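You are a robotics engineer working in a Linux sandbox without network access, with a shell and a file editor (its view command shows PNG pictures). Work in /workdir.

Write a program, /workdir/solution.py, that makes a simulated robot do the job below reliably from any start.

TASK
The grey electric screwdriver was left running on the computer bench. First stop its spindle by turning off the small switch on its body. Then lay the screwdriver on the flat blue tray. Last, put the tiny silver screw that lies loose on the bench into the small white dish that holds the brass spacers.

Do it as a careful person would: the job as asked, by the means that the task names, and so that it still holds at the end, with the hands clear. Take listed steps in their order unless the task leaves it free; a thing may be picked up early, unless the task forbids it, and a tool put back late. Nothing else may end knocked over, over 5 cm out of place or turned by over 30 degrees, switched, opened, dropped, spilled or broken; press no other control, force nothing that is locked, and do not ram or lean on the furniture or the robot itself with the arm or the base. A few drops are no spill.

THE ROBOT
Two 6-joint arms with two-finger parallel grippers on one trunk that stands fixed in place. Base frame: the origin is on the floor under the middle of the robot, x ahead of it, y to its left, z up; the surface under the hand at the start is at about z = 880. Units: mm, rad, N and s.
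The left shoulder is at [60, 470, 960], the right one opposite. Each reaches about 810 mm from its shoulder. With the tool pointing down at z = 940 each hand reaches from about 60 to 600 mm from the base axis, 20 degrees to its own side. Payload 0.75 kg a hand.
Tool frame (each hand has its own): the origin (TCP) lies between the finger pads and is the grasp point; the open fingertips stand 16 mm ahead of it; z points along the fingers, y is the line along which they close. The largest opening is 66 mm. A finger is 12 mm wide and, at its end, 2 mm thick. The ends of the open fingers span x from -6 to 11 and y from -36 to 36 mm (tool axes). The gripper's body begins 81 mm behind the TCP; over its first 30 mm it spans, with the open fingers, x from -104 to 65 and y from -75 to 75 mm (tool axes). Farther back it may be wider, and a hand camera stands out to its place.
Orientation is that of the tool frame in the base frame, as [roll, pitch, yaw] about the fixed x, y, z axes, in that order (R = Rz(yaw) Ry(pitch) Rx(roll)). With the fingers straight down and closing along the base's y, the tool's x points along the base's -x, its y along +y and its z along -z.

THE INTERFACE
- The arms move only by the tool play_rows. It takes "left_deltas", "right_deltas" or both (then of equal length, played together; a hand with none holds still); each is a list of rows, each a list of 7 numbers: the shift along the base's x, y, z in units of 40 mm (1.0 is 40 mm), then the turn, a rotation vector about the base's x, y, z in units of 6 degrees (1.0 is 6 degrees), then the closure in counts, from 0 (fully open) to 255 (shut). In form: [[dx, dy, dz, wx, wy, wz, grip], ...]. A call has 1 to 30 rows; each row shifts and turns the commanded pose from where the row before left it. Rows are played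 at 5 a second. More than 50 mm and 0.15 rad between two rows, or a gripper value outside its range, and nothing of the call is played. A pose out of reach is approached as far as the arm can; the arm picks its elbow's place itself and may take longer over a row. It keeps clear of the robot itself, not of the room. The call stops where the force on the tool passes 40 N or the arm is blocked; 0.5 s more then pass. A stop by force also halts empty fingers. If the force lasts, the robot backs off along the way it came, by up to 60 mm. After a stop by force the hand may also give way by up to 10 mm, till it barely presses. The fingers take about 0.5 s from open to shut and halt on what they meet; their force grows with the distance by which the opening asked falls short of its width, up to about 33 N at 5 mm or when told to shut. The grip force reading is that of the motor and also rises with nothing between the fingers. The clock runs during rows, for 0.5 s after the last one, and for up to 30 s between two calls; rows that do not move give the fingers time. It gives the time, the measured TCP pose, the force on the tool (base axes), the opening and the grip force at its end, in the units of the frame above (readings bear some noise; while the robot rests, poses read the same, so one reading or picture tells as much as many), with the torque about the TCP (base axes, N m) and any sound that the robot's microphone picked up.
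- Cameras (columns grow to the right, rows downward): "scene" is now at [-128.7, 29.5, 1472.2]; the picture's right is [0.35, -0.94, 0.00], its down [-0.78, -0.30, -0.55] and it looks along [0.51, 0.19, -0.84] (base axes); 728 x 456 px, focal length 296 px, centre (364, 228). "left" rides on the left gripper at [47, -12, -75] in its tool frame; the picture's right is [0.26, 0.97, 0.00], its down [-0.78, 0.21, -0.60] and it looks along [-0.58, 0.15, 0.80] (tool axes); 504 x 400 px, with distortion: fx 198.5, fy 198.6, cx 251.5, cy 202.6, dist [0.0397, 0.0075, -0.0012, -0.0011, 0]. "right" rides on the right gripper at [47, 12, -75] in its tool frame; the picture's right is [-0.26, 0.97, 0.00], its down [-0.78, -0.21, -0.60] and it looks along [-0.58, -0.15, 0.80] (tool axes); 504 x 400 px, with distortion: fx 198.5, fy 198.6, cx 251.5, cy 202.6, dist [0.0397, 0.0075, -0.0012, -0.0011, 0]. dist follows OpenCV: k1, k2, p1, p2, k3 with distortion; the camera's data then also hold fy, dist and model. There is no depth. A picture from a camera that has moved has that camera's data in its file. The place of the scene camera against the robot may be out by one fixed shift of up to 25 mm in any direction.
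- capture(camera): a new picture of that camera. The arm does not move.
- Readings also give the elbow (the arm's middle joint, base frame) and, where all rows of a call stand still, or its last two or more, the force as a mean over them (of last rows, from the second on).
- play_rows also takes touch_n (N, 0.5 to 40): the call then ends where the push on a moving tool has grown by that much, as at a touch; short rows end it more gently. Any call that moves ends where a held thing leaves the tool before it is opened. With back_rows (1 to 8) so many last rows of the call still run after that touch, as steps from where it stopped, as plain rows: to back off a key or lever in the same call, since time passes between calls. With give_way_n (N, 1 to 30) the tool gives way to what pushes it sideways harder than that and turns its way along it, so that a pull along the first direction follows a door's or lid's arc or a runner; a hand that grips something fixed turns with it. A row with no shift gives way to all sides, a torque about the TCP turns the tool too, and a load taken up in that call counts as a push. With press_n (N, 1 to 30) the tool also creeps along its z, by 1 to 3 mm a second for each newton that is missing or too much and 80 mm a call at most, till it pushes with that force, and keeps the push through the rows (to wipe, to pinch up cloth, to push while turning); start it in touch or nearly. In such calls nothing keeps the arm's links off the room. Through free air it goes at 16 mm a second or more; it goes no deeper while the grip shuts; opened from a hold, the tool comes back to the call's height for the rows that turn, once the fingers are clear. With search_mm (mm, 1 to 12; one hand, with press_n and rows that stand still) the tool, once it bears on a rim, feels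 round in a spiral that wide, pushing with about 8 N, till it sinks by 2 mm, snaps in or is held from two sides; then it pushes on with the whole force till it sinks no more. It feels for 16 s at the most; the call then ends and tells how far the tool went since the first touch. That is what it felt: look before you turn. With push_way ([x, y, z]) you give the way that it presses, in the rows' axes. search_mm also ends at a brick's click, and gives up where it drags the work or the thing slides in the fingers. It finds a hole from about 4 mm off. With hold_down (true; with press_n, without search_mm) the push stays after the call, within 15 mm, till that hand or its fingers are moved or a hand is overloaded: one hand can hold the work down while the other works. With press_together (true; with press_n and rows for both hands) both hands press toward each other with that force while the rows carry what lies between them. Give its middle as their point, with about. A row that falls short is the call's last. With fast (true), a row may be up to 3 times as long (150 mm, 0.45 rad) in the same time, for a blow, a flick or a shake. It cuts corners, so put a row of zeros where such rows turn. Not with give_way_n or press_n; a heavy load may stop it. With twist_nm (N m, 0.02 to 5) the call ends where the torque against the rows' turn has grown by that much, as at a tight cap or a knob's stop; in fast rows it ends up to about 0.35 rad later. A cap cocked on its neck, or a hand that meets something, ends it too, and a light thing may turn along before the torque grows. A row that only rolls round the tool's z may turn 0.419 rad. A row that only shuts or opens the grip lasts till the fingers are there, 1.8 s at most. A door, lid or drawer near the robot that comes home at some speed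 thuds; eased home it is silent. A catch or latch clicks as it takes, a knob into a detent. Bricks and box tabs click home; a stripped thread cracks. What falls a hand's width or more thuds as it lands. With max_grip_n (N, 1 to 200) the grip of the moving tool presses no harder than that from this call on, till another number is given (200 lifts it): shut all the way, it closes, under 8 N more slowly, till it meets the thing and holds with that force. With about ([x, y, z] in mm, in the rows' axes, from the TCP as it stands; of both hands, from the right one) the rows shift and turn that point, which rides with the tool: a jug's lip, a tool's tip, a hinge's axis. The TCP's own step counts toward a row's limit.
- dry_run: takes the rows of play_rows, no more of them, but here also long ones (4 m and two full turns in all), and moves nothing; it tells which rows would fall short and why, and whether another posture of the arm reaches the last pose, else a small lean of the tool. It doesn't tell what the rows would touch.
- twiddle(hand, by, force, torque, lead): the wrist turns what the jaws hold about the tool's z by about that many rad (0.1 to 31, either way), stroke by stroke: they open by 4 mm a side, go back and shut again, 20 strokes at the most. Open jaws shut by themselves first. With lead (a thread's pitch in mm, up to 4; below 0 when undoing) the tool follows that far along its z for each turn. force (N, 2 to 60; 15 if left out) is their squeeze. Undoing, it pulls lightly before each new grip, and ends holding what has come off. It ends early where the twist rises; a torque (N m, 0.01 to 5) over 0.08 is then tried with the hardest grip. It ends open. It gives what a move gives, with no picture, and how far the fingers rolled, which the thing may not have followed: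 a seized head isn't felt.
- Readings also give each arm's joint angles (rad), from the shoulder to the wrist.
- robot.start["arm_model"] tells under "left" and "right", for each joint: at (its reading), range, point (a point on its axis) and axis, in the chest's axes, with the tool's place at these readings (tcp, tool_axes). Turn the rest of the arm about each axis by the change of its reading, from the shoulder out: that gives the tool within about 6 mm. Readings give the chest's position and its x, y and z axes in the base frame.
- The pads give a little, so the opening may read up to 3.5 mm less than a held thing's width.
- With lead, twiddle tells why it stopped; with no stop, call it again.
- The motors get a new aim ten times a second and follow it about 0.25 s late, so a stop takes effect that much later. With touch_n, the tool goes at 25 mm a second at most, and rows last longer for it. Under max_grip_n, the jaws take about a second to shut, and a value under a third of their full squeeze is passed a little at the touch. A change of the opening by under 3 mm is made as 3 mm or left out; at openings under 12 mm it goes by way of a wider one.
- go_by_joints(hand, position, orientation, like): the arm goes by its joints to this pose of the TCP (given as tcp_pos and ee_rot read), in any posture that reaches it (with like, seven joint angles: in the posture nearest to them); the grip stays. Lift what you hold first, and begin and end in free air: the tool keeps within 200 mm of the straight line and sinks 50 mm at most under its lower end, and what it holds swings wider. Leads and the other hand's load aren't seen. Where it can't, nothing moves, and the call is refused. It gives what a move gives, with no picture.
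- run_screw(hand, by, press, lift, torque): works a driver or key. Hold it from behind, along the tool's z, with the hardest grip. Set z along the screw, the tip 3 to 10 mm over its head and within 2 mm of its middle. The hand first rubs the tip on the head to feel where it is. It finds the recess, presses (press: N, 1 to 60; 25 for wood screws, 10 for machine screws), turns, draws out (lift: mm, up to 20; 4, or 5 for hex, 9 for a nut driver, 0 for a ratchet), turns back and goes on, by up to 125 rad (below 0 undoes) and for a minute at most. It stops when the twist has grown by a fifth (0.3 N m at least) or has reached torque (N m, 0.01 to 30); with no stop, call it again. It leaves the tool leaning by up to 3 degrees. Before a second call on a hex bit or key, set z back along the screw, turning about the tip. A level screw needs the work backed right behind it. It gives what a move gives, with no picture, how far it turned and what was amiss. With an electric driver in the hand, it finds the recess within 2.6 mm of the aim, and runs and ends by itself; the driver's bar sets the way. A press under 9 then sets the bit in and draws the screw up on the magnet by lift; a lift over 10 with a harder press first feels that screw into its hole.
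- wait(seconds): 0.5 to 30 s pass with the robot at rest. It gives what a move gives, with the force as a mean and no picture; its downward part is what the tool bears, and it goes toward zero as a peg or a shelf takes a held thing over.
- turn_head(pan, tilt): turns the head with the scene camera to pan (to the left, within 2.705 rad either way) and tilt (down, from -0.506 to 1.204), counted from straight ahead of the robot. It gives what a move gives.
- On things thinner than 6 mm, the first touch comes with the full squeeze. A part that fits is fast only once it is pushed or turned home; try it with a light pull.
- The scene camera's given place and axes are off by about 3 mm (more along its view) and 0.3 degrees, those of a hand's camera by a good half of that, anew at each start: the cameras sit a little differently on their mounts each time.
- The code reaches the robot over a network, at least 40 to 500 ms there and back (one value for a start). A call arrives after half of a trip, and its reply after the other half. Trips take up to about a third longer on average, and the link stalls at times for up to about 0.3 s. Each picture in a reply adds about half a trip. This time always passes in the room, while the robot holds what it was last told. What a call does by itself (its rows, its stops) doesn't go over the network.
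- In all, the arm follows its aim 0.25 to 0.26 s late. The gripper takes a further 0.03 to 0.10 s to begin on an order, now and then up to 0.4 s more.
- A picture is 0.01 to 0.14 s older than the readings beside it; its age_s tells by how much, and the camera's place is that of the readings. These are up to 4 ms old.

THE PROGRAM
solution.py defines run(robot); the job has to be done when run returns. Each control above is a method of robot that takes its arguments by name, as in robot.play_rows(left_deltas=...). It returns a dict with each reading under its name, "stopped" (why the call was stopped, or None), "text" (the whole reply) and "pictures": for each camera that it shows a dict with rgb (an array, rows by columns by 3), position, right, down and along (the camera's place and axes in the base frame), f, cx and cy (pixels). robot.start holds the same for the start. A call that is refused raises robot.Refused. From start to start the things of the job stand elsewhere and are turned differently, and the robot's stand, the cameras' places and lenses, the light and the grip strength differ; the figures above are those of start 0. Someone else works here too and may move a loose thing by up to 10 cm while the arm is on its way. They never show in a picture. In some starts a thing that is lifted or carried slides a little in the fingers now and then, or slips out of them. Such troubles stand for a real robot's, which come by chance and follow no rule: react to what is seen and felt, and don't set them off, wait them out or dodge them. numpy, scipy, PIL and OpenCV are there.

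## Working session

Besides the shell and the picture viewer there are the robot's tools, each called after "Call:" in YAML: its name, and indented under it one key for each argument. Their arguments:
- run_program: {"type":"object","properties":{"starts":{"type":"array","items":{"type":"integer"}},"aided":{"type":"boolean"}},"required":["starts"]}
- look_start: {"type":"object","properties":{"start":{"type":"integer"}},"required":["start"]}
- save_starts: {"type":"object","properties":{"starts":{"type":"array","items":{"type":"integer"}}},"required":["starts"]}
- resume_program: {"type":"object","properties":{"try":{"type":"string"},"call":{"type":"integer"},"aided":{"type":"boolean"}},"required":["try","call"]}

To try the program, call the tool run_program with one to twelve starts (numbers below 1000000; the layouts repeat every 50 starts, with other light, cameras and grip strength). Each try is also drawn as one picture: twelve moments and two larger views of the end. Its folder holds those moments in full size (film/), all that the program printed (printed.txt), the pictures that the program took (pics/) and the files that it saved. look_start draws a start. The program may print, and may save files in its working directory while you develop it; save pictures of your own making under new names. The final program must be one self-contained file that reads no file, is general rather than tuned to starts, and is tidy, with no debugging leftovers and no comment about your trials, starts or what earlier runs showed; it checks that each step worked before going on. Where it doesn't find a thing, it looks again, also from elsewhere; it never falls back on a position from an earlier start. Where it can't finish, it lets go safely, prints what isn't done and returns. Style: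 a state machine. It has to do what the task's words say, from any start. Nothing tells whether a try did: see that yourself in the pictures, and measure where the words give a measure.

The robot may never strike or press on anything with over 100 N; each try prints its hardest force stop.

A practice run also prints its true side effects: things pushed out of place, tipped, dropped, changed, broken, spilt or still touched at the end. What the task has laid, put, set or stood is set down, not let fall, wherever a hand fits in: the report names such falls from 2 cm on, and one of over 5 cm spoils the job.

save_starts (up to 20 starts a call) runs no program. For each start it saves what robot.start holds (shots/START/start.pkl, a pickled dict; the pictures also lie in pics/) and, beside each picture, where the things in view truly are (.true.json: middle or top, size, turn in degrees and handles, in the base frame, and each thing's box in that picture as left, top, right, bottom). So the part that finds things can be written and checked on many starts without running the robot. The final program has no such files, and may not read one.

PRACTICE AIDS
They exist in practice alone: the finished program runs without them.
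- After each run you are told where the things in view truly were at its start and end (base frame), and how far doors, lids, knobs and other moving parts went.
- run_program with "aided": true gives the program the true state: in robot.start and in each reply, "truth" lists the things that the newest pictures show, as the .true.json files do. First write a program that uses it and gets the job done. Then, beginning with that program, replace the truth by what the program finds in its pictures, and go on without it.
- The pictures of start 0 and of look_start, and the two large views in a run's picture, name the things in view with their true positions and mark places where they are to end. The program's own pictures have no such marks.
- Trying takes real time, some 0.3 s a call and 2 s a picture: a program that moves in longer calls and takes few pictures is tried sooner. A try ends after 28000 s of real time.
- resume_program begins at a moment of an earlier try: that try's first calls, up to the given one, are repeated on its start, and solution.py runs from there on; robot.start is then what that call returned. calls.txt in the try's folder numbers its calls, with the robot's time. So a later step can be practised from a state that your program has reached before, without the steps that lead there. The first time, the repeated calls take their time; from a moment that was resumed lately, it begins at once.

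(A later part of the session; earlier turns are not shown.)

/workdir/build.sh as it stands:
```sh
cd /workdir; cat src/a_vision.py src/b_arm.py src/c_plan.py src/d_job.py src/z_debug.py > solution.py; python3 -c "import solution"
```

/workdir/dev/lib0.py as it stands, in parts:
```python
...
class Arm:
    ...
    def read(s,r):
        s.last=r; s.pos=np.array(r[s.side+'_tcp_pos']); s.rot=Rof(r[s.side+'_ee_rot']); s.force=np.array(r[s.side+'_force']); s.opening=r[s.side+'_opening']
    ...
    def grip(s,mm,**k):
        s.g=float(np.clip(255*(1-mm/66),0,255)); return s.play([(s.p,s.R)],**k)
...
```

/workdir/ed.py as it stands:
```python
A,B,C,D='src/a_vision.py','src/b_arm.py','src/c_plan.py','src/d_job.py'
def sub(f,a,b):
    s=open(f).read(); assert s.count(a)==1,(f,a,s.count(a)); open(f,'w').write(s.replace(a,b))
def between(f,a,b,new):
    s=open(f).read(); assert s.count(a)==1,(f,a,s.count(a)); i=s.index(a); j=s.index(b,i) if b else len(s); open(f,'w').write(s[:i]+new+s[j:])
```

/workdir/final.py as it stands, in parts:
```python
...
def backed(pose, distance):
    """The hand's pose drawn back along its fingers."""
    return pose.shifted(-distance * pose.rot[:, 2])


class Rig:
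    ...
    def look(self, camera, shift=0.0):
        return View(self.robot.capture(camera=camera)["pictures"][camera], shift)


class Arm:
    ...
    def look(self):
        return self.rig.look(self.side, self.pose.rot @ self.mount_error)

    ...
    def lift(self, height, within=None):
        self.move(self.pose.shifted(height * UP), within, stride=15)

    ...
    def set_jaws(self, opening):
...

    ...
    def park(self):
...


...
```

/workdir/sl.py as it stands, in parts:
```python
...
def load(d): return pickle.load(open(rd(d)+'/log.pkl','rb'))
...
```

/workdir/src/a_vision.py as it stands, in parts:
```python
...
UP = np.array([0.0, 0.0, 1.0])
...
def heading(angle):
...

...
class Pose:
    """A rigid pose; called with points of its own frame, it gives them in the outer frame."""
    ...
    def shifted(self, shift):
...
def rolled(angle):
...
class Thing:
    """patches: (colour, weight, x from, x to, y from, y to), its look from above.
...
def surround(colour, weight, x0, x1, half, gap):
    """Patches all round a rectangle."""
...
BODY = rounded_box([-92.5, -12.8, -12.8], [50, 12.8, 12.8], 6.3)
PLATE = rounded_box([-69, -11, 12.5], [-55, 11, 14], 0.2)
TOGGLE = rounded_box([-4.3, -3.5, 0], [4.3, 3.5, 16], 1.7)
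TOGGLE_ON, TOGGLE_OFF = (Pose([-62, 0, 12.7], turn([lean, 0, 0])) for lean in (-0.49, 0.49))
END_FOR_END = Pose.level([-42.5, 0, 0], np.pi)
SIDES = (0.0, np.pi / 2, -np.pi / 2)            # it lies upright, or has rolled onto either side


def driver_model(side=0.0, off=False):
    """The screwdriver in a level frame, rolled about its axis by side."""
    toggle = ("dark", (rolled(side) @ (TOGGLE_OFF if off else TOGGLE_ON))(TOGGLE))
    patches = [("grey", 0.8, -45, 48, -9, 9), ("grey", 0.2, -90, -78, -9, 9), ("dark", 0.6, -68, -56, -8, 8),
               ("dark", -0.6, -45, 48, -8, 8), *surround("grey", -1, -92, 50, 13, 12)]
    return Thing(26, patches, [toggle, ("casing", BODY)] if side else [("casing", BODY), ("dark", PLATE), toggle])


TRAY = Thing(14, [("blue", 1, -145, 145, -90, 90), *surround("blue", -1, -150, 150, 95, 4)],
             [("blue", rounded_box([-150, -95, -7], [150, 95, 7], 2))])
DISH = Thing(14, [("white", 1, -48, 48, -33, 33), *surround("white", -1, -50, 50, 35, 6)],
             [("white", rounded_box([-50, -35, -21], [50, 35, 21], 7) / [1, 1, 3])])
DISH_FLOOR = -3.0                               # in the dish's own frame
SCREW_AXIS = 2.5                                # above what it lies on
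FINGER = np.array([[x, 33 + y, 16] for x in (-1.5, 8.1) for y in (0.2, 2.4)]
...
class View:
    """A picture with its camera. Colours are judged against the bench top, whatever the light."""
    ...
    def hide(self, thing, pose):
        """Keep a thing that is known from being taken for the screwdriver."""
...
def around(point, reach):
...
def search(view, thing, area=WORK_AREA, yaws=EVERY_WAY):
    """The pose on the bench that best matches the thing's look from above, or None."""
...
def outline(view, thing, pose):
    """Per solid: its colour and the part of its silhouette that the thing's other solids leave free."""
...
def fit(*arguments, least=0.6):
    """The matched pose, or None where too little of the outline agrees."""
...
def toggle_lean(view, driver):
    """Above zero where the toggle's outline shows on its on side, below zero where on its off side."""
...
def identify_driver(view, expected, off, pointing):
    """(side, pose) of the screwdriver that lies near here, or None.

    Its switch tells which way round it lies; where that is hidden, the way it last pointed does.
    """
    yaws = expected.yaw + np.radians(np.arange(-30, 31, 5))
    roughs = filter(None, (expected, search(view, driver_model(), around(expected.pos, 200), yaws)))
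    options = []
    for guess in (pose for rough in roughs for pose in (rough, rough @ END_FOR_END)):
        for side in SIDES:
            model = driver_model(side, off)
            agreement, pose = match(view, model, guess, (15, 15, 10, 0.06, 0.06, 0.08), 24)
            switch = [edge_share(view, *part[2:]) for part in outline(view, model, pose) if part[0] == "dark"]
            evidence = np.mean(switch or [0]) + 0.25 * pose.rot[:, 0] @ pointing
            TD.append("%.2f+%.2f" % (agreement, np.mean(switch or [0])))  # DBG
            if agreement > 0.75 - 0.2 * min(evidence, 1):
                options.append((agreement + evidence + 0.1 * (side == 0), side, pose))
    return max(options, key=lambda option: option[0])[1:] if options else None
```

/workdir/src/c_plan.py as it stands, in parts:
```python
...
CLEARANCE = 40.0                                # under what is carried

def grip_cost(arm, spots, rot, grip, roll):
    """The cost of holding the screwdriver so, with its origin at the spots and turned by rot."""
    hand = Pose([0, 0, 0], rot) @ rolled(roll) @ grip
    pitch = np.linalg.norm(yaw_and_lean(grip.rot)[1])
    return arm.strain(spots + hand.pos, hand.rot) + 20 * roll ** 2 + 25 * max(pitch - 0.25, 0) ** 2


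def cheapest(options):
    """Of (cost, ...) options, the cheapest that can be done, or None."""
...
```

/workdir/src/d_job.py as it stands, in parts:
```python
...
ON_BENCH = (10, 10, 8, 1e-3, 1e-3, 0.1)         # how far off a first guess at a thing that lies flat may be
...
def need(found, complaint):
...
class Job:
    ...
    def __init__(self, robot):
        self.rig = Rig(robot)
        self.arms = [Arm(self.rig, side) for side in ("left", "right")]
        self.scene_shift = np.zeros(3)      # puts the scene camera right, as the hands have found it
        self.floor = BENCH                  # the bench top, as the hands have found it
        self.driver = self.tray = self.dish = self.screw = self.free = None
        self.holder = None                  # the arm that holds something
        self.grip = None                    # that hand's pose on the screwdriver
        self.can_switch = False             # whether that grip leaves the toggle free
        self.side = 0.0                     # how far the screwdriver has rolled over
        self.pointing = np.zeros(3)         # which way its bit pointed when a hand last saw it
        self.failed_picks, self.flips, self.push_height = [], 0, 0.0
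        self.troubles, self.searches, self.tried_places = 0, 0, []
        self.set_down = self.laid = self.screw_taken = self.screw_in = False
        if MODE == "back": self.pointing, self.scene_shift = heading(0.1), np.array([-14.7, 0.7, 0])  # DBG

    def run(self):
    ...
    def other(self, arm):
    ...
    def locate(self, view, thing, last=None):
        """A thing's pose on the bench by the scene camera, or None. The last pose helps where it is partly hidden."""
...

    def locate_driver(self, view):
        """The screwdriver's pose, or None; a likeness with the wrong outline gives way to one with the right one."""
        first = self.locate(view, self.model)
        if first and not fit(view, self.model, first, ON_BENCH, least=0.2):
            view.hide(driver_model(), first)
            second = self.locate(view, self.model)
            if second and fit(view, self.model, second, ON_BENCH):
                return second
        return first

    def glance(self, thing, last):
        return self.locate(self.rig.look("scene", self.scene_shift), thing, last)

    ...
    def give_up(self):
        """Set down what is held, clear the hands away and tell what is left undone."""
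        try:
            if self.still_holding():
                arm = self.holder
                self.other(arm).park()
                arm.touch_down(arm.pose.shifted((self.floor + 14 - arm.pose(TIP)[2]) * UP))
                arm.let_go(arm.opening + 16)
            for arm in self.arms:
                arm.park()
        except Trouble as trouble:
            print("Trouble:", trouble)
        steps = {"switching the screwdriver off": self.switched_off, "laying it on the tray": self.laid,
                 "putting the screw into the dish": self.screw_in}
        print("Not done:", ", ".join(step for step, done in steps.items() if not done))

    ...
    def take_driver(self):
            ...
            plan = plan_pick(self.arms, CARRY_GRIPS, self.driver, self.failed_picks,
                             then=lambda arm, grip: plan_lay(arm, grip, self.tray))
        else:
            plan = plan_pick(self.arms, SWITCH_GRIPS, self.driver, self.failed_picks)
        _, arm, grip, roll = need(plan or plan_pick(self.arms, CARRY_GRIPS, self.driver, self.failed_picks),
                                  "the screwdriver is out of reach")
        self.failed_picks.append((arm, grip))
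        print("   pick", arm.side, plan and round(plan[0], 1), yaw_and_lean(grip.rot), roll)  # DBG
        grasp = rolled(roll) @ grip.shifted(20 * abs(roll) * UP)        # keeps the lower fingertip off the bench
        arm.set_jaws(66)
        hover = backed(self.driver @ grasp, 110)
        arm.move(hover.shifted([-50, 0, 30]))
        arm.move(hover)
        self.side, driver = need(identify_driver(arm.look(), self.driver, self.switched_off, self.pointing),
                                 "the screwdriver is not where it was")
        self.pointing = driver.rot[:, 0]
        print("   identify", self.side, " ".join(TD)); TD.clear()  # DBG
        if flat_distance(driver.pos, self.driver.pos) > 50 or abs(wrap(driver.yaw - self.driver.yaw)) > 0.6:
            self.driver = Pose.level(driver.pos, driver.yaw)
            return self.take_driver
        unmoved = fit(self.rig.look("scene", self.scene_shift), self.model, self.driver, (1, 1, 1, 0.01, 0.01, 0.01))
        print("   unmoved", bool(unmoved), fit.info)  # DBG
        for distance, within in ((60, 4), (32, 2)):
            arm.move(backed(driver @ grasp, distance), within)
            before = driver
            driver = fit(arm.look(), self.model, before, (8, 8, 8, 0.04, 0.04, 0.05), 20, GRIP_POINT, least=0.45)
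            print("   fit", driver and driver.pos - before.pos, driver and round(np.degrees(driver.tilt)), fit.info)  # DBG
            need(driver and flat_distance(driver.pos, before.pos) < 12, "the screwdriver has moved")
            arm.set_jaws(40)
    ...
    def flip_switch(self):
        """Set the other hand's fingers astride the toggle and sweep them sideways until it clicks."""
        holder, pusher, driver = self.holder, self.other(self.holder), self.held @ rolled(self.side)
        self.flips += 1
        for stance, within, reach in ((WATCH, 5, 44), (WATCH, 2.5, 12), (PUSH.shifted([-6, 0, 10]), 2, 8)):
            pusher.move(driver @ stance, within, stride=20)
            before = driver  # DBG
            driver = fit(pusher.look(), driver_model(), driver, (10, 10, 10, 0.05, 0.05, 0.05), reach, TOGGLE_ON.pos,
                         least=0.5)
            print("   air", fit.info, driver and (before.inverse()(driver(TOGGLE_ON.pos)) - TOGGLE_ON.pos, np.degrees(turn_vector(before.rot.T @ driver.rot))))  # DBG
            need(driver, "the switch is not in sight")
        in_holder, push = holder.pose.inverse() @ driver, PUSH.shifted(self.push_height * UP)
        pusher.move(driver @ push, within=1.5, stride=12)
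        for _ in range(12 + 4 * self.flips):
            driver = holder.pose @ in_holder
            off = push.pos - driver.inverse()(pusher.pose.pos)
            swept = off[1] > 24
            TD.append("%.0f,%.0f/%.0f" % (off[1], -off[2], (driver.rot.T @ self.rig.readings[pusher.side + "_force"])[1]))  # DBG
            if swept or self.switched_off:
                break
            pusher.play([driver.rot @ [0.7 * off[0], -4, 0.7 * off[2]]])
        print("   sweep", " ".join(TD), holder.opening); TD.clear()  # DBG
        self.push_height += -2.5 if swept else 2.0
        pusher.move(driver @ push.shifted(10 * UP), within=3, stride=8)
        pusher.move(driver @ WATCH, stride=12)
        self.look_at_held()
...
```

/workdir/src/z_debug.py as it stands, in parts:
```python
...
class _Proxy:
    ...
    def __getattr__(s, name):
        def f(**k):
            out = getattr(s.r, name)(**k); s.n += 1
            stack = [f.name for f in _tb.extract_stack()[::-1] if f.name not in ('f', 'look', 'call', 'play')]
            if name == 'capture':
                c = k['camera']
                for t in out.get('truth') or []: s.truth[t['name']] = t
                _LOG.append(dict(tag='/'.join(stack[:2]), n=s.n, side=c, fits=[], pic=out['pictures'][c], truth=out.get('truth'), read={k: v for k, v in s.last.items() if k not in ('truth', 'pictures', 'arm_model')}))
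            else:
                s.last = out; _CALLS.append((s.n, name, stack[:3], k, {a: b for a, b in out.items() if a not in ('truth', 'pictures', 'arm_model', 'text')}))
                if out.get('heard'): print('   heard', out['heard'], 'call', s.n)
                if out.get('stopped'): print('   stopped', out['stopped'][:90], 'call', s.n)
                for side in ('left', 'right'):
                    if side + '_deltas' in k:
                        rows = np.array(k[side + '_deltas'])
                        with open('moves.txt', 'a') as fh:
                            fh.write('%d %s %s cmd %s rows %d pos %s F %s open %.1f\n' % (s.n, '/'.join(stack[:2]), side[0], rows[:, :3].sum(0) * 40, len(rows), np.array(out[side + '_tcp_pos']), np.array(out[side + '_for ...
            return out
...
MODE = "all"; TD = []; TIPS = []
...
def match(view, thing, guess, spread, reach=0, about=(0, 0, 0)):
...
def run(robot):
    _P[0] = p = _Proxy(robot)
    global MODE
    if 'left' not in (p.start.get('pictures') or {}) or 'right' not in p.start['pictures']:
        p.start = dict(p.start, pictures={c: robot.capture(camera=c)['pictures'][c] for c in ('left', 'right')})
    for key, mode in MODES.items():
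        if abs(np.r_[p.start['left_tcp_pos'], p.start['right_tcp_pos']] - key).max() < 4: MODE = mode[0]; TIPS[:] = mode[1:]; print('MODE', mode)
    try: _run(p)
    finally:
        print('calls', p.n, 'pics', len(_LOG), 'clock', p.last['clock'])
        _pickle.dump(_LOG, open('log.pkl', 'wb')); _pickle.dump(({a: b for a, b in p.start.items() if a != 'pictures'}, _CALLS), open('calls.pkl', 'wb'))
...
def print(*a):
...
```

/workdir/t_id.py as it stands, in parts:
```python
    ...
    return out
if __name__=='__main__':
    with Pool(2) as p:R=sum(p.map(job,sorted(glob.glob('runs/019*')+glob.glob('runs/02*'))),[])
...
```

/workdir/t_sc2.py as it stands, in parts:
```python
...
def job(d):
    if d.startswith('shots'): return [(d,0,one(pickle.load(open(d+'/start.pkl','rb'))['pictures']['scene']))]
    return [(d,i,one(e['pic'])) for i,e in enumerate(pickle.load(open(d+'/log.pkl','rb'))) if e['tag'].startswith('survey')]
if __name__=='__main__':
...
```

View /workdir/v/a.png

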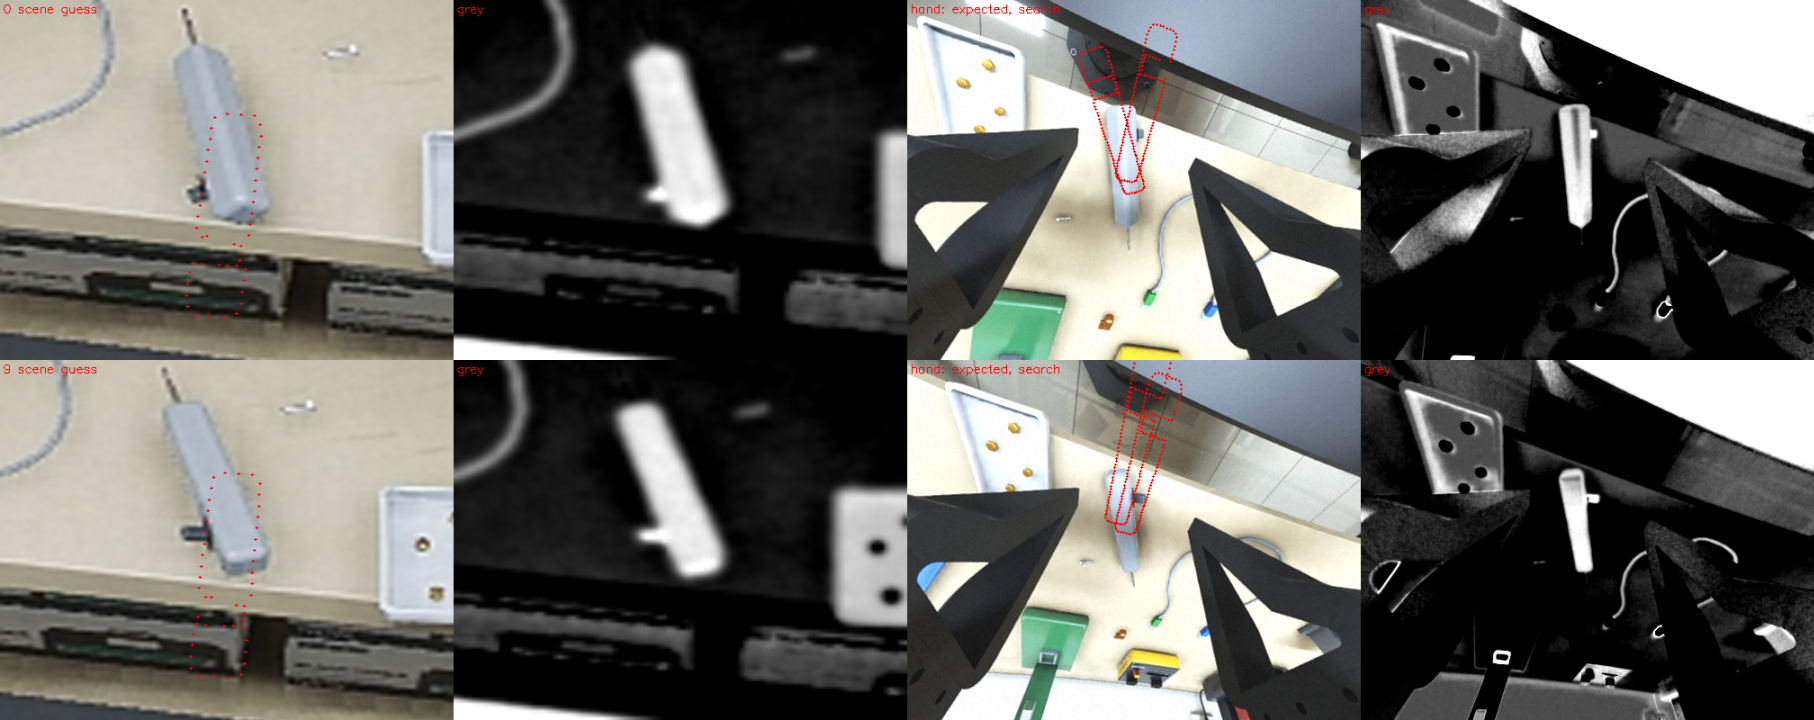

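```bash
cd /workdir && python3 - <<'E'
from ed import *
between(A,'SIDES = (0.0, np.pi / 2','TRAY = Thing(','''SIDES = (0.0, np.pi / 2, -np.pi / 2)            # it lies upright, or has rolled onto either side
PROPPED = 2.35                                  # or further, onto an edge and its toggle (the other way when off)
ROUND_BODY = surround("grey", -1, -92, 50, 13, 12)
BARE_BODY = Thing(26, [("grey", 1, -90, 48, -9, 9), *ROUND_BODY], [("casing", BODY)])


def driver_model(side=0.0, off=False):
    """The screwdriver in a level frame, rolled about its axis by side."""
    body, toggle = ("casing", rolled(side)(BODY)), ("dark", (rolled(side) @ (TOGGLE_OFF if off else TOGGLE_ON))(TOGGLE))
    patches = [("grey", 0.8, -45, 48, -9, 9), ("grey", 0.2, -90, -78, -9, 9), ("dark", 0.6, -68, -56, -8, 8),
               ("dark", -0.6, -45, 48, -8, 8), *ROUND_BODY]
    if abs(side) > 2:
        return Thing(26, patches, [body])
    return Thing(26, patches, [toggle, body] if side else [body, ("dark", PLATE), toggle])


''')
sub(A,'''    if abs(side) > 2:
        return Thing(26, patches, [body])
''','')
sub(A,'''    roughs = filter(None, (expected, search(view, driver_model(), around(expected.pos, 200), yaws)))
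''','''    found = [search(view, thing, around(expected.pos, 200), yaws) for thing in (driver_model(), BARE_BODY)]
''')
sub(A,'''for rough in roughs for pose in (rough, rough @ END_FOR_END)):
        for side in SIDES:''','''for rough in (expected, *found) if rough for pose in (rough, rough @ END_FOR_END)):
        for side in (*SIDES, -PROPPED if off else PROPPED):''')
between(D,'    def locate_driver','    def glance','''    def locate_driver(self, view):
        """The screwdriver's pose, or None. Where its switch is not on top, its bare body gives the better outline."""
        things = ((driver_model(off=self.switched_off), 0.0), (BARE_BODY, 0.2))
        best = cheapest([pose and (doubt - match(view, thing, pose, ON_BENCH)[0], pose)
                         for thing, doubt in things for pose in [self.locate(view, thing)]])
        return best and best[1]

''')
sub(D,'''        grasp = rolled(roll) @ grip.shifted(20 * abs(roll) * UP)        # keeps the lower fingertip off the bench
        arm.set_jaws(66)
        hover = backed(self.driver @ grasp, 110)
''','''        self.other(arm).park()
        arm.set_jaws(66)
        hover = backed(self.driver @ aslant(grip, roll), 110)
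''')
sub(D,'''        unmoved = fit(self.rig''','''        if abs(self.side) == PROPPED:       # gripped aslant, it rolls back onto its side
            roll = 0.35 * np.sign(self.side)
            roll *= np.isfinite(grip_cost(arm, driver.pos, driver.rot, grip, roll))
        grasp = aslant(grip, roll)
        unmoved = fit(self.rig''')
sub(D,'''        self.failed_picks, self.flips, self.push_height = [], 0, 0.0
        arm.lift(CLEARANCE''','''        self.side = np.clip(self.side, -np.pi / 2, np.pi / 2)
        self.failed_picks, self.flips, self.push_height = [], 0, 0.0
        arm.lift(CLEARANCE''')
sub(D,'''            roll = 0.35 * np.sign(self.side)
            roll *= np.isfinite(grip_cost(arm, driver.pos, driver.rot, grip, roll))
''','''            wanted = 0.35 * np.sign(self.side)
            roll = wanted if np.isfinite(grip_cost(arm, driver.pos, driver.rot, grip, wanted)) else roll
''')
sub(C,'''def grip_cost(''','''def aslant(grip, roll):
    """The grip rolled about the screwdriver's axis, and raised to keep the lower fingertip off the bench."""
    return rolled(roll) @ grip.shifted(20 * abs(roll) * UP)


def grip_cost(''')
E
cat > t_sc3.py <<'E'
# locate_driver on all saved starts and logged survey pictures against the older result; identification in run 027
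import sys,glob,pickle,numpy as np,cv2
from multiprocessing import Pool
cv2.setNumThreads(1)
exec(''.join(open(f'src/{n}.py').read() for n in ('a_vision','b_arm','c_plan','d_job')).replace('TD.append','str'))
class J(Job):
    def __init__(s,off): s.rig=type('R',(),dict(switched_off=off))
def one(pic,off):
    j=J(off); v=View(pic); d=j.locate(v,DISH)
    if d: v.hide(DISH,d)
    out=[]
    for t in (driver_model(off=off),BARE_BODY):
        p=j.locate(v,t); out.append(p and (round(float(match(v,t,p,ON_BENCH)[0]),2),p.pos[:2].round().tolist(),round(np.degrees(p.yaw))))
    return out
def job(d):
    if d.startswith('shots'): return [(d,0,one(pickle.load(open(d+'/start.pkl','rb'))['pictures']['scene'],False))]
    L=pickle.load(open(d+'/log.pkl','rb'))
    return [(d,i,one(e['pic'],'027' in d or any('lay_d' in x['tag'] for x in L[:i]))) for i,e in enumerate(L) if e['tag'].startswith('survey')][:5]
if __name__=='__main__':
    with Pool(2) as p: R=sum(p.map(job,sorted(glob.glob('shots/*'))+sorted(glob.glob('runs/02[1-7]*'))),[])
    print(len(R),'bare body wins or nearly:')
    for r in R:
        a,b=r[2]
        if not a or b and b[0]-.12>a[0]: print(r)
E
time python3 t_sc3.py
```

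```text
216 bare body wins or nearly:
('runs/022_start35', 10, [(0.51, [365.0, 210.0], 85), (0.88, [369.0, 165.0], -86)])
('runs/022_start35', 13, [(0.51, [365.0, 210.0], 85), (0.83, [369.0, 165.0], -86)])
('runs/022_start35', 16, [(0.53, [365.0, 210.0], 85), (0.88, [369.0, 165.0], -86)])
('runs/022_start36', 13, [(0.65, [359.0, 160.0], 59), (0.84, [339.0, 125.0], -120)])
('runs/022_start36', 21, [(0.61, [365.0, -65.0], 168), (0.84, [407.0, -74.0], -12)])
('runs/022_start36', 23, [(0.61, [365.0, -65.0], 168), (0.84, [407.0, -74.0], -12)])
('runs/022_start36', 32, [(0.65, [386.0, -105.0], 168), (0.91, [429.0, -114.0], -12)])
('runs/023_start62', 30, [(0.26, [285.0, 104.0], 5), (0.79, [344.0, 124.0], 22)])
('runs/024_start2', 16, [(0.71, [454.0, 147.0], -97), (0.94, [455.0, 150.0], -97)])
('runs/024_start2', 30, [(0.71, [275.0, -92.0], -174), (0.95, [318.0, -88.0], 6)])
('runs/027_start62', 0, [(0.3, [285.0, 104.0], 5), (0.82, [305.0, 108.0], -158)])
('runs/027_start62', 2, [(0.28, [285.0, 104.0], 5), (0.82, [305.0, 108.0], -158)])
('runs/027_start62', 4, [(0.28, [285.0, 104.0], 5), (0.79, [344.0, 124.0], 22)])
('runs/027_start62', 9, [(0.3, [282.0, 81.0], 5), (0.85, [310.0, 88.0], -156)])
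('runs/027_start62', 11, [(0.23, [282.0, 81.0], 5), (0.87, [310.0, 88.0], -156)])
real	2m48.280s
user	5m19.971s
sys	0m3.181s
```

```bash
cd /workdir && time python3 t_id.py | cut -c1-110; sh build.sh
```

```text
multiprocessing.pool.RemoteTraceback: 
"""
Traceback (most recent call last):
  File "/workdir/t_id.py", line 17, in job
    t=time.time();res=identify_driver(v,p,off,np.zeros(3) if i<2 else Pose(*L[i+2]["fits"][0]["guess"]).rot[:,0] if L[i+1]["side"]=="scene" and "take_driver" in L[i+1]["tag"] else np.zeros(3))
                                                                                                                    ~^^^^^
IndexError: list index out of range
"""

The above exception was the direct cause of the following exception:

Traceback (most recent call last):
  File "/workdir/t_id.py", line 24, in <module>
    with Pool(2) as p:R=sum(p.map(job,sorted(glob.glob('runs/019*')+glob.glob('runs/02*'))),[])
                            ~~~~~^^^^^^^^^^^^^^^^^^^^^^^^^^^^^^^^^^^^^^^^^^^^^^^^^^^^^^^^^^
IndexError: list index out of range

real	0m45.163s
user	1m20.503s
sys	0m1.062s
```

Call:
resume_program:
  try: "023_start62"
  call: 227

```text
start 62: the program ran to its end; ended at 1006 s after 767 calls; force stops 1, the hardest at 40 N; side effects: none; picture: runs/028_start62/film.png
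truly, at the start (base frame, mm): electric screwdriver switch middle [503.0, 78.0, 912.0], turned to 28.0 degrees (shut -28.0, open 28.0); electric screwdriver middle [501.0, 16.0, 893.0], turned -88.0 degrees; repair tray middle [488.0, -250.0, 887.0], turned 153.0 degrees; hex screw middle [355.0, 128.0, 884.0], turned -77.0 degrees; parts dish middle [285.0, -38.0, 887.0], turned -175.0 degrees; brass board spacer middle [276.0, -54.0, 887.0], turned -122.0 degrees; brass board spacer middle [254.0, -35.0, 887.0], turned -99.0 degrees; brass board spacer middle [314.0, -42.0, 887.0], turned -168.0 degrees; brass board spacer middle [290.0, -25.0, 887.0], turned -145.0 degrees; patch cable middle [380.0, 280.0, 883.0]; network plug middle [527.0, 220.0, 886.0], turned -90.0 degrees; cable lug middle [600.0, 170.0, 887.0], turned 90.0 degrees; crimping press lever middle [671.0, 30.0, 1087.0], turned to -0.0 degrees (shut 0.0, open 50.0); network plug middle [527.0, 340.0, 886.0], turned -90.0 degrees
truly, at the end (base frame, mm): electric screwdriver switch middle [401.0, 93.0, 891.0], turned to -27.9 degrees (shut -28.0, open 28.0); electric screwdriver middle [405.0, 158.0, 897.0], turned 69.0 degrees; repair tray middle [488.0, -250.0, 887.0], turned 153.0 degrees; hex screw middle [403.0, 56.0, 884.0], turned -159.0 degrees; parts dish middle [285.0, -38.0, 887.0], turned -175.0 degrees; hard disk middle [350.0, 580.0, 965.0], turned -90.0 degrees; hard disk middle [425.0, 580.0, 965.0], turned -90.0 degrees; laptop service hatch middle [440.0, -542.0, 912.0], turned to -0.0 degrees (shut 0.0, open 110.0); disk rack middle [388.0, 580.0, 911.0], turned -90.0 degrees; patch cable middle [381.0, 283.0, 883.0]; laptop base middle [448.0, -580.0, 895.0], turned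 -90.0 degrees; network plug middle [527.0, 340.0, 886.0], turned -90.0 degrees; network plug middle [530.0, 222.0, 886.0], turned -92.0 degrees
truly, parts that move: electric screwdriver switch turns from -28 (shut) to 28 (open) degrees: 28 at the start, -28 to 28 on the way, -27.9 at the end; crimping press lever turns from 0 (shut) to 50 (open) degrees: -0 at the start, -0 to -0 on the way, -0 at the end; laptop service hatch turns from 0 (shut) to 110 (open) degrees: -0 at the start, -0 to -0 on the way, -0 at the end; disk copier power switch turns from -28 (shut) to 28 (open) degrees: -28 at the start, -28 to -28 on the way, -28 at the end; cable tester power switch turns from -28 (shut) to 28 (open) degrees: -28 at the start, -28 to -28 on the way, -28 at the end; disk copier erase key slides from 0 (shut) to 3 (open) mm: -0 at the start, -0 to -0 on the way, -0 at the end
MODE ('back',)
Trouble: the fingers missed the screwdriver
Trouble: the right arm fell short
Trouble: the switch is not in sight
Trouble: the right arm stopped: stopped in row 1 (right hand): the force on the tool passed its limit at 40 N 
Trouble: the switch is not in sight
Trouble: the screwdriver slipped out
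Trouble: the switch is not in sight
Trouble: the switch is not in sight
Trouble: the switch is not in sight
Trouble: the switch is not in sight
Trouble: the switch is not in sight
Trouble: the switch is not in sight
Trouble: the switch is not in sight
Not done: switching the screwdriver off, laying it on the tray, putting the screw into the dish
calls 765 pics 114 clock 1006.0
```

```bash
cd /workdir && grep -v "STATE recover\|STATE survey\|STATE take_d\|STATE go_on" runs/028_start62/dbg.txt | cut -c1-190
```

```text
MODE ('back',)
   pick left 0.0 (-0.0, array([ 0.3, -0. ])) 0.0
   identify -1.5707963267948966 0.79+0.29 0.81+0.31 0.91+0.45 0.88+0.01 0.72+0.12 0.80+0.00 0.81+0.00 0.88+0.00 0.17+0.21 0.12+0.40 0.17+0.38 0.11+0.72 0.00+0.12 0.12+0.00 0.13+0.07 0.11+0.0
   unmoved True 0.7
   fit [-3.1 -0.6 -1.6] 4 0.86
   fit [-1.8 -0.8 -4.6] 4 0.83
   grip 0.0 [-20.6   0.3   6.9] [-27.5 -19.    0. ] 902
Trouble: the fingers missed the screwdriver
   pick left 0.7 (-0.0, array([ 0.1, -0. ])) 0.0
   identify -1.5707963267948966 0.82+0.19 0.86+0.00 0.91+1.00 0.77+0.10 0.77+0.18 0.86+0.02 0.86+0.01 0.77+0.01 0.70+0.40 0.70+0.88 0.72+0.65 0.61+0.64 0.61+0.15 0.70+0.00 0.70+0.00 0.70+0.0
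   unmoved True 0.81
   fit [-1.  -0.5  2. ] 1 0.89
   fit [-0.1 -0.1 -0.3] 1 0.91
   grip 25.5 [-19.1   0.5   7.6] [ -9.8 -10.1   0. ] 878
   held [ 3.2 -4.2  1.3] [-0.   0.6  0.4] 0.78 lean -0.26
STATE show_switch 282.7
   show 1.2 [308.  196.  972.3] 65
   held [ 0.1 -0.9  3.5] [ 1.   3.8 -0.1] 0.61 lean 0.27
STATE flip_switch 294.7
   air 0.59 (array([ 5.5,  8.5, 20.3]), array([-1.1,  0.3, -2.2]))
   air 0.66 (array([ 1.2, -0.6, -0.4]), array([-1.2, -1.6, -2.9]))
   air 0.54 (array([-0.5,  0.6, -0.3]), array([-0.3, -0.9,  0.1]))
   sweep -1,1/-1 -0,1/5 2,-2/8 5,-2/9 9,0/8 13,0/8 14,0/11 14,-0/11 14,-0/12 14,-0/13 15,-0/14 15,-1/15 16,-1/15 17,-1/16 19,-1/17 21,-0/17 25.5
Trouble: the right arm fell short
   held None None 0.36 lean -0.08
STATE show_switch 326.4
   show 0.2 [308.  196.  972.3] 65
   held None None 0.3 lean -0.05
STATE flip_switch 333.5
   air 0.22 None
Trouble: the switch is not in sight
   held None None 0.28 lean -0.15
STATE show_switch 341.1
   show 0.2 [308.  196.  972.3] 65
   held [  2.1   0.1 -10.4] [-0.1  6.2 -0.4] 0.59 lean -0.03
STATE flip_switch 348.1
   air 0.54 (array([  4.8, -10.2,  19.7]), array([-1.3, -1.3,  1.4]))
   air 0.71 (array([ 1.7,  0.2, -1.6]), array([0.3, 0.1, 2.2]))
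   air 0.69 (array([-1.4,  1.4, -0.1]), array([0.8, 0.1, 0.2]))
   stopped stopped in row 1 (right hand): the force on the tool passed its limit at 40 N (the reading call 137
Trouble: the right arm stopped: stopped in row 1 (right hand): the force on the tool passed its limit at 40 N (the readings are from after the stop) (hand on the other arm); the commanded po
   held [ 1.3 -0.4  2.4] [0.2 2.6 0.5] 0.51 lean -0.06
STATE show_switch 375.5
   show 0.1 [308.  212.  972.3] 65
   held [-1.4  0.9 -2.5] [-0.4 -3.1 -0.4] 0.55 lean 0.03
STATE flip_switch 382.7
   air 0.38 None
Trouble: the switch is not in sight
   held [ 0.6 -0.  -0.1] [-0.6  0.1  0.2] 0.56 lean 0.02
STATE pass_driver 389.8
   pass 7.2 [300. 192. 893.] -110 -0.6
   down -0.2/5 -1.9/3 -2.9/7 -3.9/11 -4.0/12 [ 0.1  0.5 -3.8] 2.7
   pick left 0.0 (-0.0, array([ 0.3, -0. ])) 0.0
   identify -1.5707963267948966 0.81+0.15 0.84+0.00 0.86+0.79 0.76+0.00 0.80+0.22 0.85+0.00 0.85+0.00 0.78+0.10 0.00+0.33 0.00+0.00 0.00+0.24 0.00+0.00 0.00+0.00 0.00+0.00 0.00+0.00 0.00+0.0
   unmoved True 0.9
   fit [ 0.8 -0.5  0.4] 3 0.89
   fit [-0.3 -0.6 -0.9] 5 0.79
   grip 25.5 [-19.8  -0.2   6. ] [-20.   -5.3   0. ] 881
Trouble: the screwdriver slipped out
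   pick left 0.0 (-0.0, array([ 0.3, -0. ])) 0.0
   identify 1.5707963267948966 0.80+0.69 0.88+0.79 0.88+0.46 0.45+0.68 0.80+0.29 0.87+0.02 0.90+0.51 0.57+0.70 0.80+0.69 0.31+0.61 0.30+0.04 0.39+0.61 0.23+0.28 0.30+0.00 0.31+0.62 0.44+0.57
   unmoved True 0.78
   fit [-0.6 -0.5  2.5] 3 0.83
   fit [ 0.6 -0.3 -0.7] 3 0.83
   grip 25.8 [-19.6   0.1   7.3] [-17.   -6.6   0. ] 877
   held [ 3.3 -5.5 -0. ] [-4.9 -0.8  0.6] 0.66 lean 0.10
STATE show_switch 477.9
   show 0.4 [276.  228.  972.3] 75
   held [-1.2  1.7 -5.5] [ 0.1  0.  -0.5] 0.74 lean 0.25
STATE flip_switch 491.6
   air 0.64 (array([ -1.1,   3.4, -15.5]), array([ 2.3,  0.9, -0.3]))
   air 0.62 (array([ 1. ,  0.7, -0.8]), array([ 1.5, -0.9, -1.1]))
   air 0.52 (array([-1.5,  0.5,  1.5]), array([ 0.5,  0.6, -0. ]))
   sweep -1,-0/5 2,-2/5 6,0/6 8,1/5 13,-0/6 16,1/5 17,1/6 17,1/8 18,0/8 18,-0/11 18,-0/11 19,0/11 22,-0/11 28,2/11 25.8
   held [-0.9 -0.8  2.4] [  0.  -13.4  -0.9] 0.64 lean -0.27
STATE flip_switch 513.1
   air 0.39 None
Trouble: the switch is not in sight
   held [-1.   0.1  0. ] [ 0.1 -1.2 -0.4] 0.62 lean -0.35
STATE show_switch 521.0
   show 2.7 [340.  196.  972.3] 70
   held [-0.6 -0.3 -0.2] [ 0.  -0.2 -0.1] 0.72 lean -0.39
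STATE flip_switch 531.7
   air 0.32 None
Trouble: the switch is not in sight
   held [-0.1  0.1 -0.2] [ 0.  -0.2 -0.2] 0.66 lean -0.38
STATE show_switch 537.8
   show 2.1 [340.  196.  972.3] 70
   held [-0.   0.3  0.1] [ 0.1 -0.1 -0. ] 0.7 lean -0.38
STATE flip_switch 543.4
   air 0.21 None
Trouble: the switch is not in sight
   held [ 0.1 -0.1  0.2] [0. 0. 0.] 0.65 lean -0.36
STATE pass_driver 549.8
   pass 9.3 [336. 168. 893.] 30 -0.6
   down 6.5/5 5.2/5 4.0/6 3.5/8 3.4/12 [ 0.4 -0.5  3.3] 3.8
   pick left 0.0 (-0.0, array([ 0.3, -0. ])) 0.0
   identify 1.5707963267948966 0.74+0.28 0.83+1.00 0.81+0.00 0.73+1.00 0.75+0.34 0.81+0.19 0.81+0.00 0.79+0.18 0.76+0.71 0.79+0.64 0.70+0.40 0.68+0.68 0.63+0.38 0.71+0.41 0.71+0.00 0.69+0.17
   unmoved True 0.71
   fit [0.4 0.4 2.3] 5 0.76
   fit [0.1 0.2 0.1] 5 0.79
   grip 25.5 [-19.2   0.9   6.2] [-10.4 -10.2   0. ] 881
   held [ 1.4 -4.   0.7] [-0.  -1.1 -0.5] 0.62 lean 0.25
STATE show_switch 596.2
   show 0.3 [356.  180.  972.3] 70
   held [-0.1 -0.7 -1. ] [-0.   0.9  0.5] 0.76 lean 0.22
STATE flip_switch 606.2
   air 0.57 (array([ -1.5,   1.1, -15.5]), array([-0.2, -2.3,  0.5]))
   air 0.65 (array([ 0.2,  1.1, -0.7]), array([-0.4,  2.1, -0.2]))
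   air 0.5 None
Trouble: the switch is not in sight
   held [-0.1 -0.1  0. ] [0. 0. 0.] 0.78 lean 0.23
STATE show_switch 618.5
   show 0.1 [356.  180.  972.3] 70
   held [ 0.2 -0.3  0. ] [0.  0.1 0. ] 0.77 lean 0.23
STATE flip_switch 624.2
   air 0.58 (array([ -0.7,   0.9, -16.1]), array([-0.2, -1.2,  0.3]))
   air 0.69 (array([-0.3,  0.9,  0.4]), array([-0.2,  0.9,  0.4]))
   air 0.54 (array([-0.6,  0.7, -0.5]), array([-0.2, -1.5, -0.4]))
   sweep 1,-1/3 2,-1/6 7,-1/6 11,1/5 14,0/6 16,-0/6 16,-1/8 16,-1/8 17,-1/10 17,-1/12 19,0/12 22,1/13 24,2/11 27,2/12 25.5
   held [-2.8  0.5  0.1] [ -0. -15.  -0.] 0.66 lean -0.23
STATE flip_switch 651.1
   air 0.48 None
Trouble: the switch is not in sight
   held [-0.9 -0.2  0. ] [-0.  -1.  -0.3] 0.71 lean -0.36
STATE show_switch 658.9
   show 2.1 [356.  180.  972.3] 70
   held [-1.   0.4 -3.4] [-0.1  0.1  0.4] 0.79 lean -0.34
STATE flip_switch 666.3
   air 0.59 (array([  0.8,   0.3, -16.6]), array([-0.2, -1.3,  0.7]))
   air 0.59 (array([ 0.2,  0.3, -0.3]), array([-1.2, -1.2, -1.2]))
   air 0.68 (array([0.2, 2. , 0. ]), array([0.1, 1.2, 0.9]))
   sweep 1,-1/8 3,-2/8 8,-1/9 12,-0/10 15,-0/9 16,-1/12 16,-1/12 17,-1/13 17,-1/15 18,-1/15 20,0/15 23,0/16 26,0/16 25.5
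   held [-2.5 -0.2 -0.4] [ -0.1 -13.3  -0.5] 0.77 lean -0.38
   held [-0.6 -0.3  0.1] [-0.  -0.5 -0.2] 0.75 lean -0.56
STATE pass_driver 698.9
   pass 14.0 [348. 168. 893.] 10 -0.6
   down -4.3/4 -4.6/6 -5.1/7 -5.3/10 -5.3/13 [ 0.2 -0.9 -5.3] 3.3
   pick left 0.0 (-0.0, array([ 0.3, -0. ])) 0.0
   identify 1.5707963267948966 0.80+0.30 0.89+1.00 0.85+0.00 0.42+0.72 0.79+0.35 0.85+0.14 0.85+0.00 0.37+0.52 0.00+0.46 0.00+0.34 0.00+0.22 0.00+0.35 0.00+0.09 0.00+0.02 0.00+0.00 0.00+0.00
   unmoved True 0.77
   fit [ 0.7  0.8 -0. ] 1 0.83
   fit [0.2 0.5 0.5] 1 0.83
   grip 25.5 [-19.6   0.6   8.1] [-7.5 -8.4  0. ] 877
   held [ 1.5 -4.   1.9] [-0.  -0.6  0. ] 0.77 lean 0.25
STATE show_switch 750.6
   show 0.3 [356.  180.  972.3] 70
   held [ 0.5 -0.8  1.7] [-0.   1.1  0.1] 0.81 lean 0.18
STATE flip_switch 763.5
   air 0.58 (array([ -1.1,   1.2, -15.7]), array([-1.1, -1.9, -0.2]))
   air 0.65 (array([-0.4,  0.1, -2.2]), array([0.1, 1.4, 0.8]))
   air 0.6 (array([-0.2,  0.8,  0.1]), array([-0.2,  1.2, -0.5]))
   sweep -0,-1/3 1,-1/5 6,-0/5 10,-0/6 14,0/6 16,-0/7 17,-0/8 17,-0/10 18,-0/11 18,-0/11 19,0/13 21,2/12 23,3/11 26,3/13 25.5
   held [-1.9 -0.5  0.1] [-0.  -9.5 -0.2] 0.75 lean -0.16
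STATE flip_switch 792.6
   air 0.57 (array([ -2.2,   0.6, -18.3]), array([0.4, 0.6, 0.8]))
   air 0.64 (array([0.7, 0.8, 0.3]), array([-0.1,  0.3,  0.5]))
   air 0.55 (array([0. , 0.7, 1. ]), array([ 0.4, -0.4,  0.1]))
   sweep 0,-1/8 3,-2/10 7,-0/11 11,0/11 15,0/11 16,0/12 16,0/10 16,0/15 17,-0/16 17,-0/17 19,-0/17 22,0/17 25,-0/17 25.5
   held [-4.2  0.4 -0.4] [ -0.1 -15.2  -0.2] 0.6 lean -0.39
STATE flip_switch 817.4
   air 0.43 None
Trouble: the switch is not in sight
   held [-0.4 -0.1  0.1] [-0.  -0.5 -0.1] 0.67 lean -0.47
STATE show_switch 825.5
   show 4.7 [356.  180.  972.3] 70
   held [ 0.3  0.6 -0. ] [-1.1  0.5  0.1] 0.58 lean -0.43
STATE flip_switch 833.2
   air 0.57 (array([  0.9,   0.1, -16.3]), array([ 0.6, -2.6,  0.6]))
   air 0.65 (array([-0.3,  1.1, -0.8]), array([0.3, 1.5, 0.4]))
   air 0.68 (array([-0. ,  0.5, -0.7]), array([ 0.2,  0.1, -0.1]))
   sweep 1,0/4 2,3/5 5,2/5 8,2/5 11,2/3 14,1/4 15,0/8 15,0/8 15,0/11 15,0/11 17,0/13 21,-0/13 24,-0/12 25.5
   held [-5.4 -0.5  1.2] [ -0.1 -17.6  -0.7] 0.64 lean -0.25
   held None None 0.5 lean -0.56
STATE pass_driver 863.2
   pass 20.4 [360. 156. 893.] 40 -0.6
   down 17.0/9 16.8/13 [ 2.   0.3 16.7] 4.5
   pick left 0.0 (-0.0, array([ 0.3, -0. ])) 0.0
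   identify 1.5707963267948966 0.79+0.21 0.92+1.00 0.89+0.00 0.76+0.81 0.81+0.27 0.89+0.15 0.89+0.00 0.74+0.00 0.00+0.12 0.00+0.08 0.00+0.10 0.00+0.40 0.00+0.00 0.00+0.00 0.00+0.00 0.00+0.00
   unmoved True 0.74
   fit [0.5 0.1 1.8] 3 0.88
   fit [ 0.7  0.7 -0.7] 3 0.87
   grip 25.5 [-18.4  -1.1   7.7] [-6.7 -8.   0. ] 878
   held [ 2.5 -5.9  0.5] [-0.1 -0.8  0.4] 0.77 lean 0.20
STATE show_switch 913.7
   show 0.4 [404.  164.  972.3] 65
   held [ 0.4 -0.7  1.3] [0.  1.  0.1] 0.71 lean 0.05
STATE flip_switch 922.4
   air 0.69 (array([ -1.1,  -1.7, -15.9]), array([0.2, 0.3, 0.3]))
   air 0.63 (array([-0.5,  1.2, -0.3]), array([-0.5,  0.1, -0.2]))
   air 0.61 (array([0.2, 1.4, 2.1]), array([ 0. , -0.2,  0.2]))
   sweep 0,-1/1 4,-2/3 9,-2/5 15,-4/7 16,-2/7 17,-0/8 18,-0/11 18,0/10 19,1/11 19,1/12 22,1/14 26,1/14 25.5
   held [-2.2 -0.3 -2. ] [ -0.  -14.   -0.1] 0.72 lean -0.22
STATE flip_switch 949.3
   air 0.6 (array([ -0.9,  -0.5, -19.5]), array([1. , 0.6, 2.4]))
   air 0.68 (array([0. , 1.8, 0.7]), array([-0.7,  0.4, -0. ]))
   air 0.68 (array([0.2, 0.2, 1.4]), array([ 0. , -0.2, -0.3]))
   sweep 0,1/9 3,-1/13 7,-0/13 12,-1/12 15,-1/14 15,0/14 16,-0/16 16,-0/16 16,-1/17 17,-1/18 19,-0/19 22,-0/19 25,-0/20 25.5
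   held [-3.1  0.4 -0.9] [ -0.  -15.4   0.1] 0.6 lean -0.33
STATE flip_switch 970.0
   air 0.29 None
Trouble: the switch is not in sight
   down 8.8/12 5.0/12 4.0/13 4.0/15 3.8/18 [-1.  -1.2  3.8] 10.6
Not done: switching the screwdriver off, laying it on the tray, putting the screw into the dish
calls 765 pics 114 clock 1006.0
```

```bash
cd /workdir && cat > t_ln.py <<'E'
import glob
exec(open('src/a_vision.py').read()); TD=[]
from sl import load
rows={}
for d in sorted(glob.glob('runs/019*')+glob.glob('runs/02*')):
    L=load(d[5:]); k=0
    for i,e in enumerate(L):
        k=k+1 if e['tag'].startswith('flip_switch') else 0
        if k:
            f=e['fits'][-1]; v=View(e['pic'],f['cam']-np.array(e['pic']['position']))
            th=driver_model(); a,p=match(v,th,Pose(*f['guess']),f['spread'],f['reach'],f['about'])
            if a>.5: rows.setdefault((k,'028' in d),[]).append(round(float(toggle_lean(v,p)),2))
for k in sorted(rows): print('look',k[0],'off' if k[1] else 'on',len(rows[k]),sorted(rows[k])[:14] if not k[1] else sorted(rows[k])[::-1])
E
python3 t_ln.py; sed -i "s#glob.glob('runs/02\*')#glob.glob('runs/02[0-6]*')#" t_id.py; python3 t_id.py | cut -c1-110; grep -n "turn_head" runs/023_start62/calls.txt
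```

```text
look 1 on 47 [0.0, -0.0, 0.1, 0.1, 0.11, 0.12, 0.12, 0.13, 0.14, 0.14, 0.15, 0.15, 0.16, 0.17]
look 1 off 11 [-0.07, -0.07, -0.1, -0.14, -0.16, -0.18, -0.2, -0.22, -0.22, -0.22, -0.24]
look 2 on 47 [0.04, 0.04, 0.06, 0.06, 0.09, 0.09, 0.1, 0.1, 0.1, 0.1, 0.1, 0.1, 0.12, 0.12]
look 2 off 11 [-0.1, -0.15, -0.17, -0.19, -0.19, -0.19, -0.22, -0.22, -0.24, -0.25, -0.29]
look 3 on 47 [0.07, 0.08, 0.09, 0.1, 0.11, 0.12, 0.12, 0.12, 0.12, 0.14, 0.14, 0.14, 0.15, 0.15]
look 3 off 10 [-0.09, -0.12, -0.13, -0.15, -0.18, -0.19, -0.23, -0.23, -0.3, -0.32]
022_start35 11 ('-1.6', array([378., 212., 895.]), 97) err None 0.70+0.22 0.73+0.22 0.78+0.97 0.73+0.61 0.61+0
022_start35 14 ('-1.6', array([378., 212., 895.]), 97) err None 0.68+0.20 0.71+0.18 0.74+0.95 0.65+0.63 0.64+0
022_start36 22 ('-1.6', array([417., -68., 896.]), -15) err None 0.70+0.56 0.79+0.00 0.78+0.00 0.80+0.02 0.70+
022_start36 24 ('-1.6', array([417., -69., 893.]), -15) err None 0.79+0.55 0.88+0.03 0.87+0.00 0.73+0.04 0.73+
022_start38 19 ('0.0', array([241.,  61., 894.]), 85) err (6.1, 0) 0.90+0.99 0.84+0.07 0.83+0.00 0.77+0.00 0.7
023_start62 1 ('0.0', array([502.,  14., 891.]), -87) err (14.0, -2) 0.96+0.93 0.79+0.00 0.82+0.24 0.70+0.01 0
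023_start62 31 ('-2.4', array([334., 124., 901.]), 21) err None 0.14+0.38 0.37+0.14 0.35+0.57 0.37+0.49 0.14+0
121
3:3 6.1 s turn_head
71:71 71.9 s turn_head
103:103 104.6 s turn_head
196:196 197.7 s turn_head
228:228 230.8 s turn_head
311:311 318.6 s turn_head
391:391 390.4 s turn_head
```

```bash
cd /workdir && python3 - <<'E'
import pickle,re
from ed import *
sub(D,'''        self.flips += 1
        for stance''','''        self.flips, leans = self.flips + 1, []
        for stance''')
sub(D,'''            driver = fit(pusher.look(), driver_model(), driver, (10, 10, 10, 0.05, 0.05, 0.05), reach, TOGGLE_ON.pos,
                         least=0.5)
''','''            view = pusher.look()
            driver = fit(view, driver_model(), driver, (10, 10, 10, 0.05, 0.05, 0.05), reach, TOGGLE_ON.pos, least=0.5)
''')
sub(D,'''            need(driver, "the switch is not in sight")
''','''            leans.append(toggle_lean(view, need(driver, "the switch is not in sight")))
        print("   leans", np.round(leans, 2).tolist())  # DBG
        if self.side and max(leans) < -0.06:        # only this hand sees the toggle of a screwdriver on its side
            self.rig.switched_off = True
''')
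sub(D,'''        if MODE == "back": self.pointing, self.scene_shift = heading(0.1), np.array([-14.7, 0.7, 0])  # DBG
''','''        if MODE in ("back", "prop"): self.pointing, self.scene_shift, self.rig.switched_off = heading(TIPS.pop()), np.array([-14.7, 0.7, 0]), MODE == "prop"  # DBG
''')
s,C=pickle.load(open('runs/023_start62/calls.pkl','rb'))
k=lambda n:tuple(int(round(x)) for r in [[c for c in C if c[0]==n][0][4]] for x in list(r['left_tcp_pos'])+list(r['right_tcp_pos']))
print([(n,k(n)) for n in (227,308,309,310)])
Z='src/z_debug.py'
t=open(Z).read(); t=re.sub(r"\nMODES = .*\n","\nMODES = {%r: ('prop', 0.3)}\n"%(k(227),),t); open(Z,'w').write(t)
E
sh build.sh; cat runs/023_start62/*.json 2>/dev/null | head -c 300; python3 sl.py 023_start62 40 1 1.5
```

```text
[(227, (283, 420, 1169, 282, -420, 1168)), (308, (283, 420, 1169, 508, -252, 932)), (309, (283, 420, 1169, 474, -244, 990)), (310, (283, 420, 1169, 284, -415, 1163))]
```

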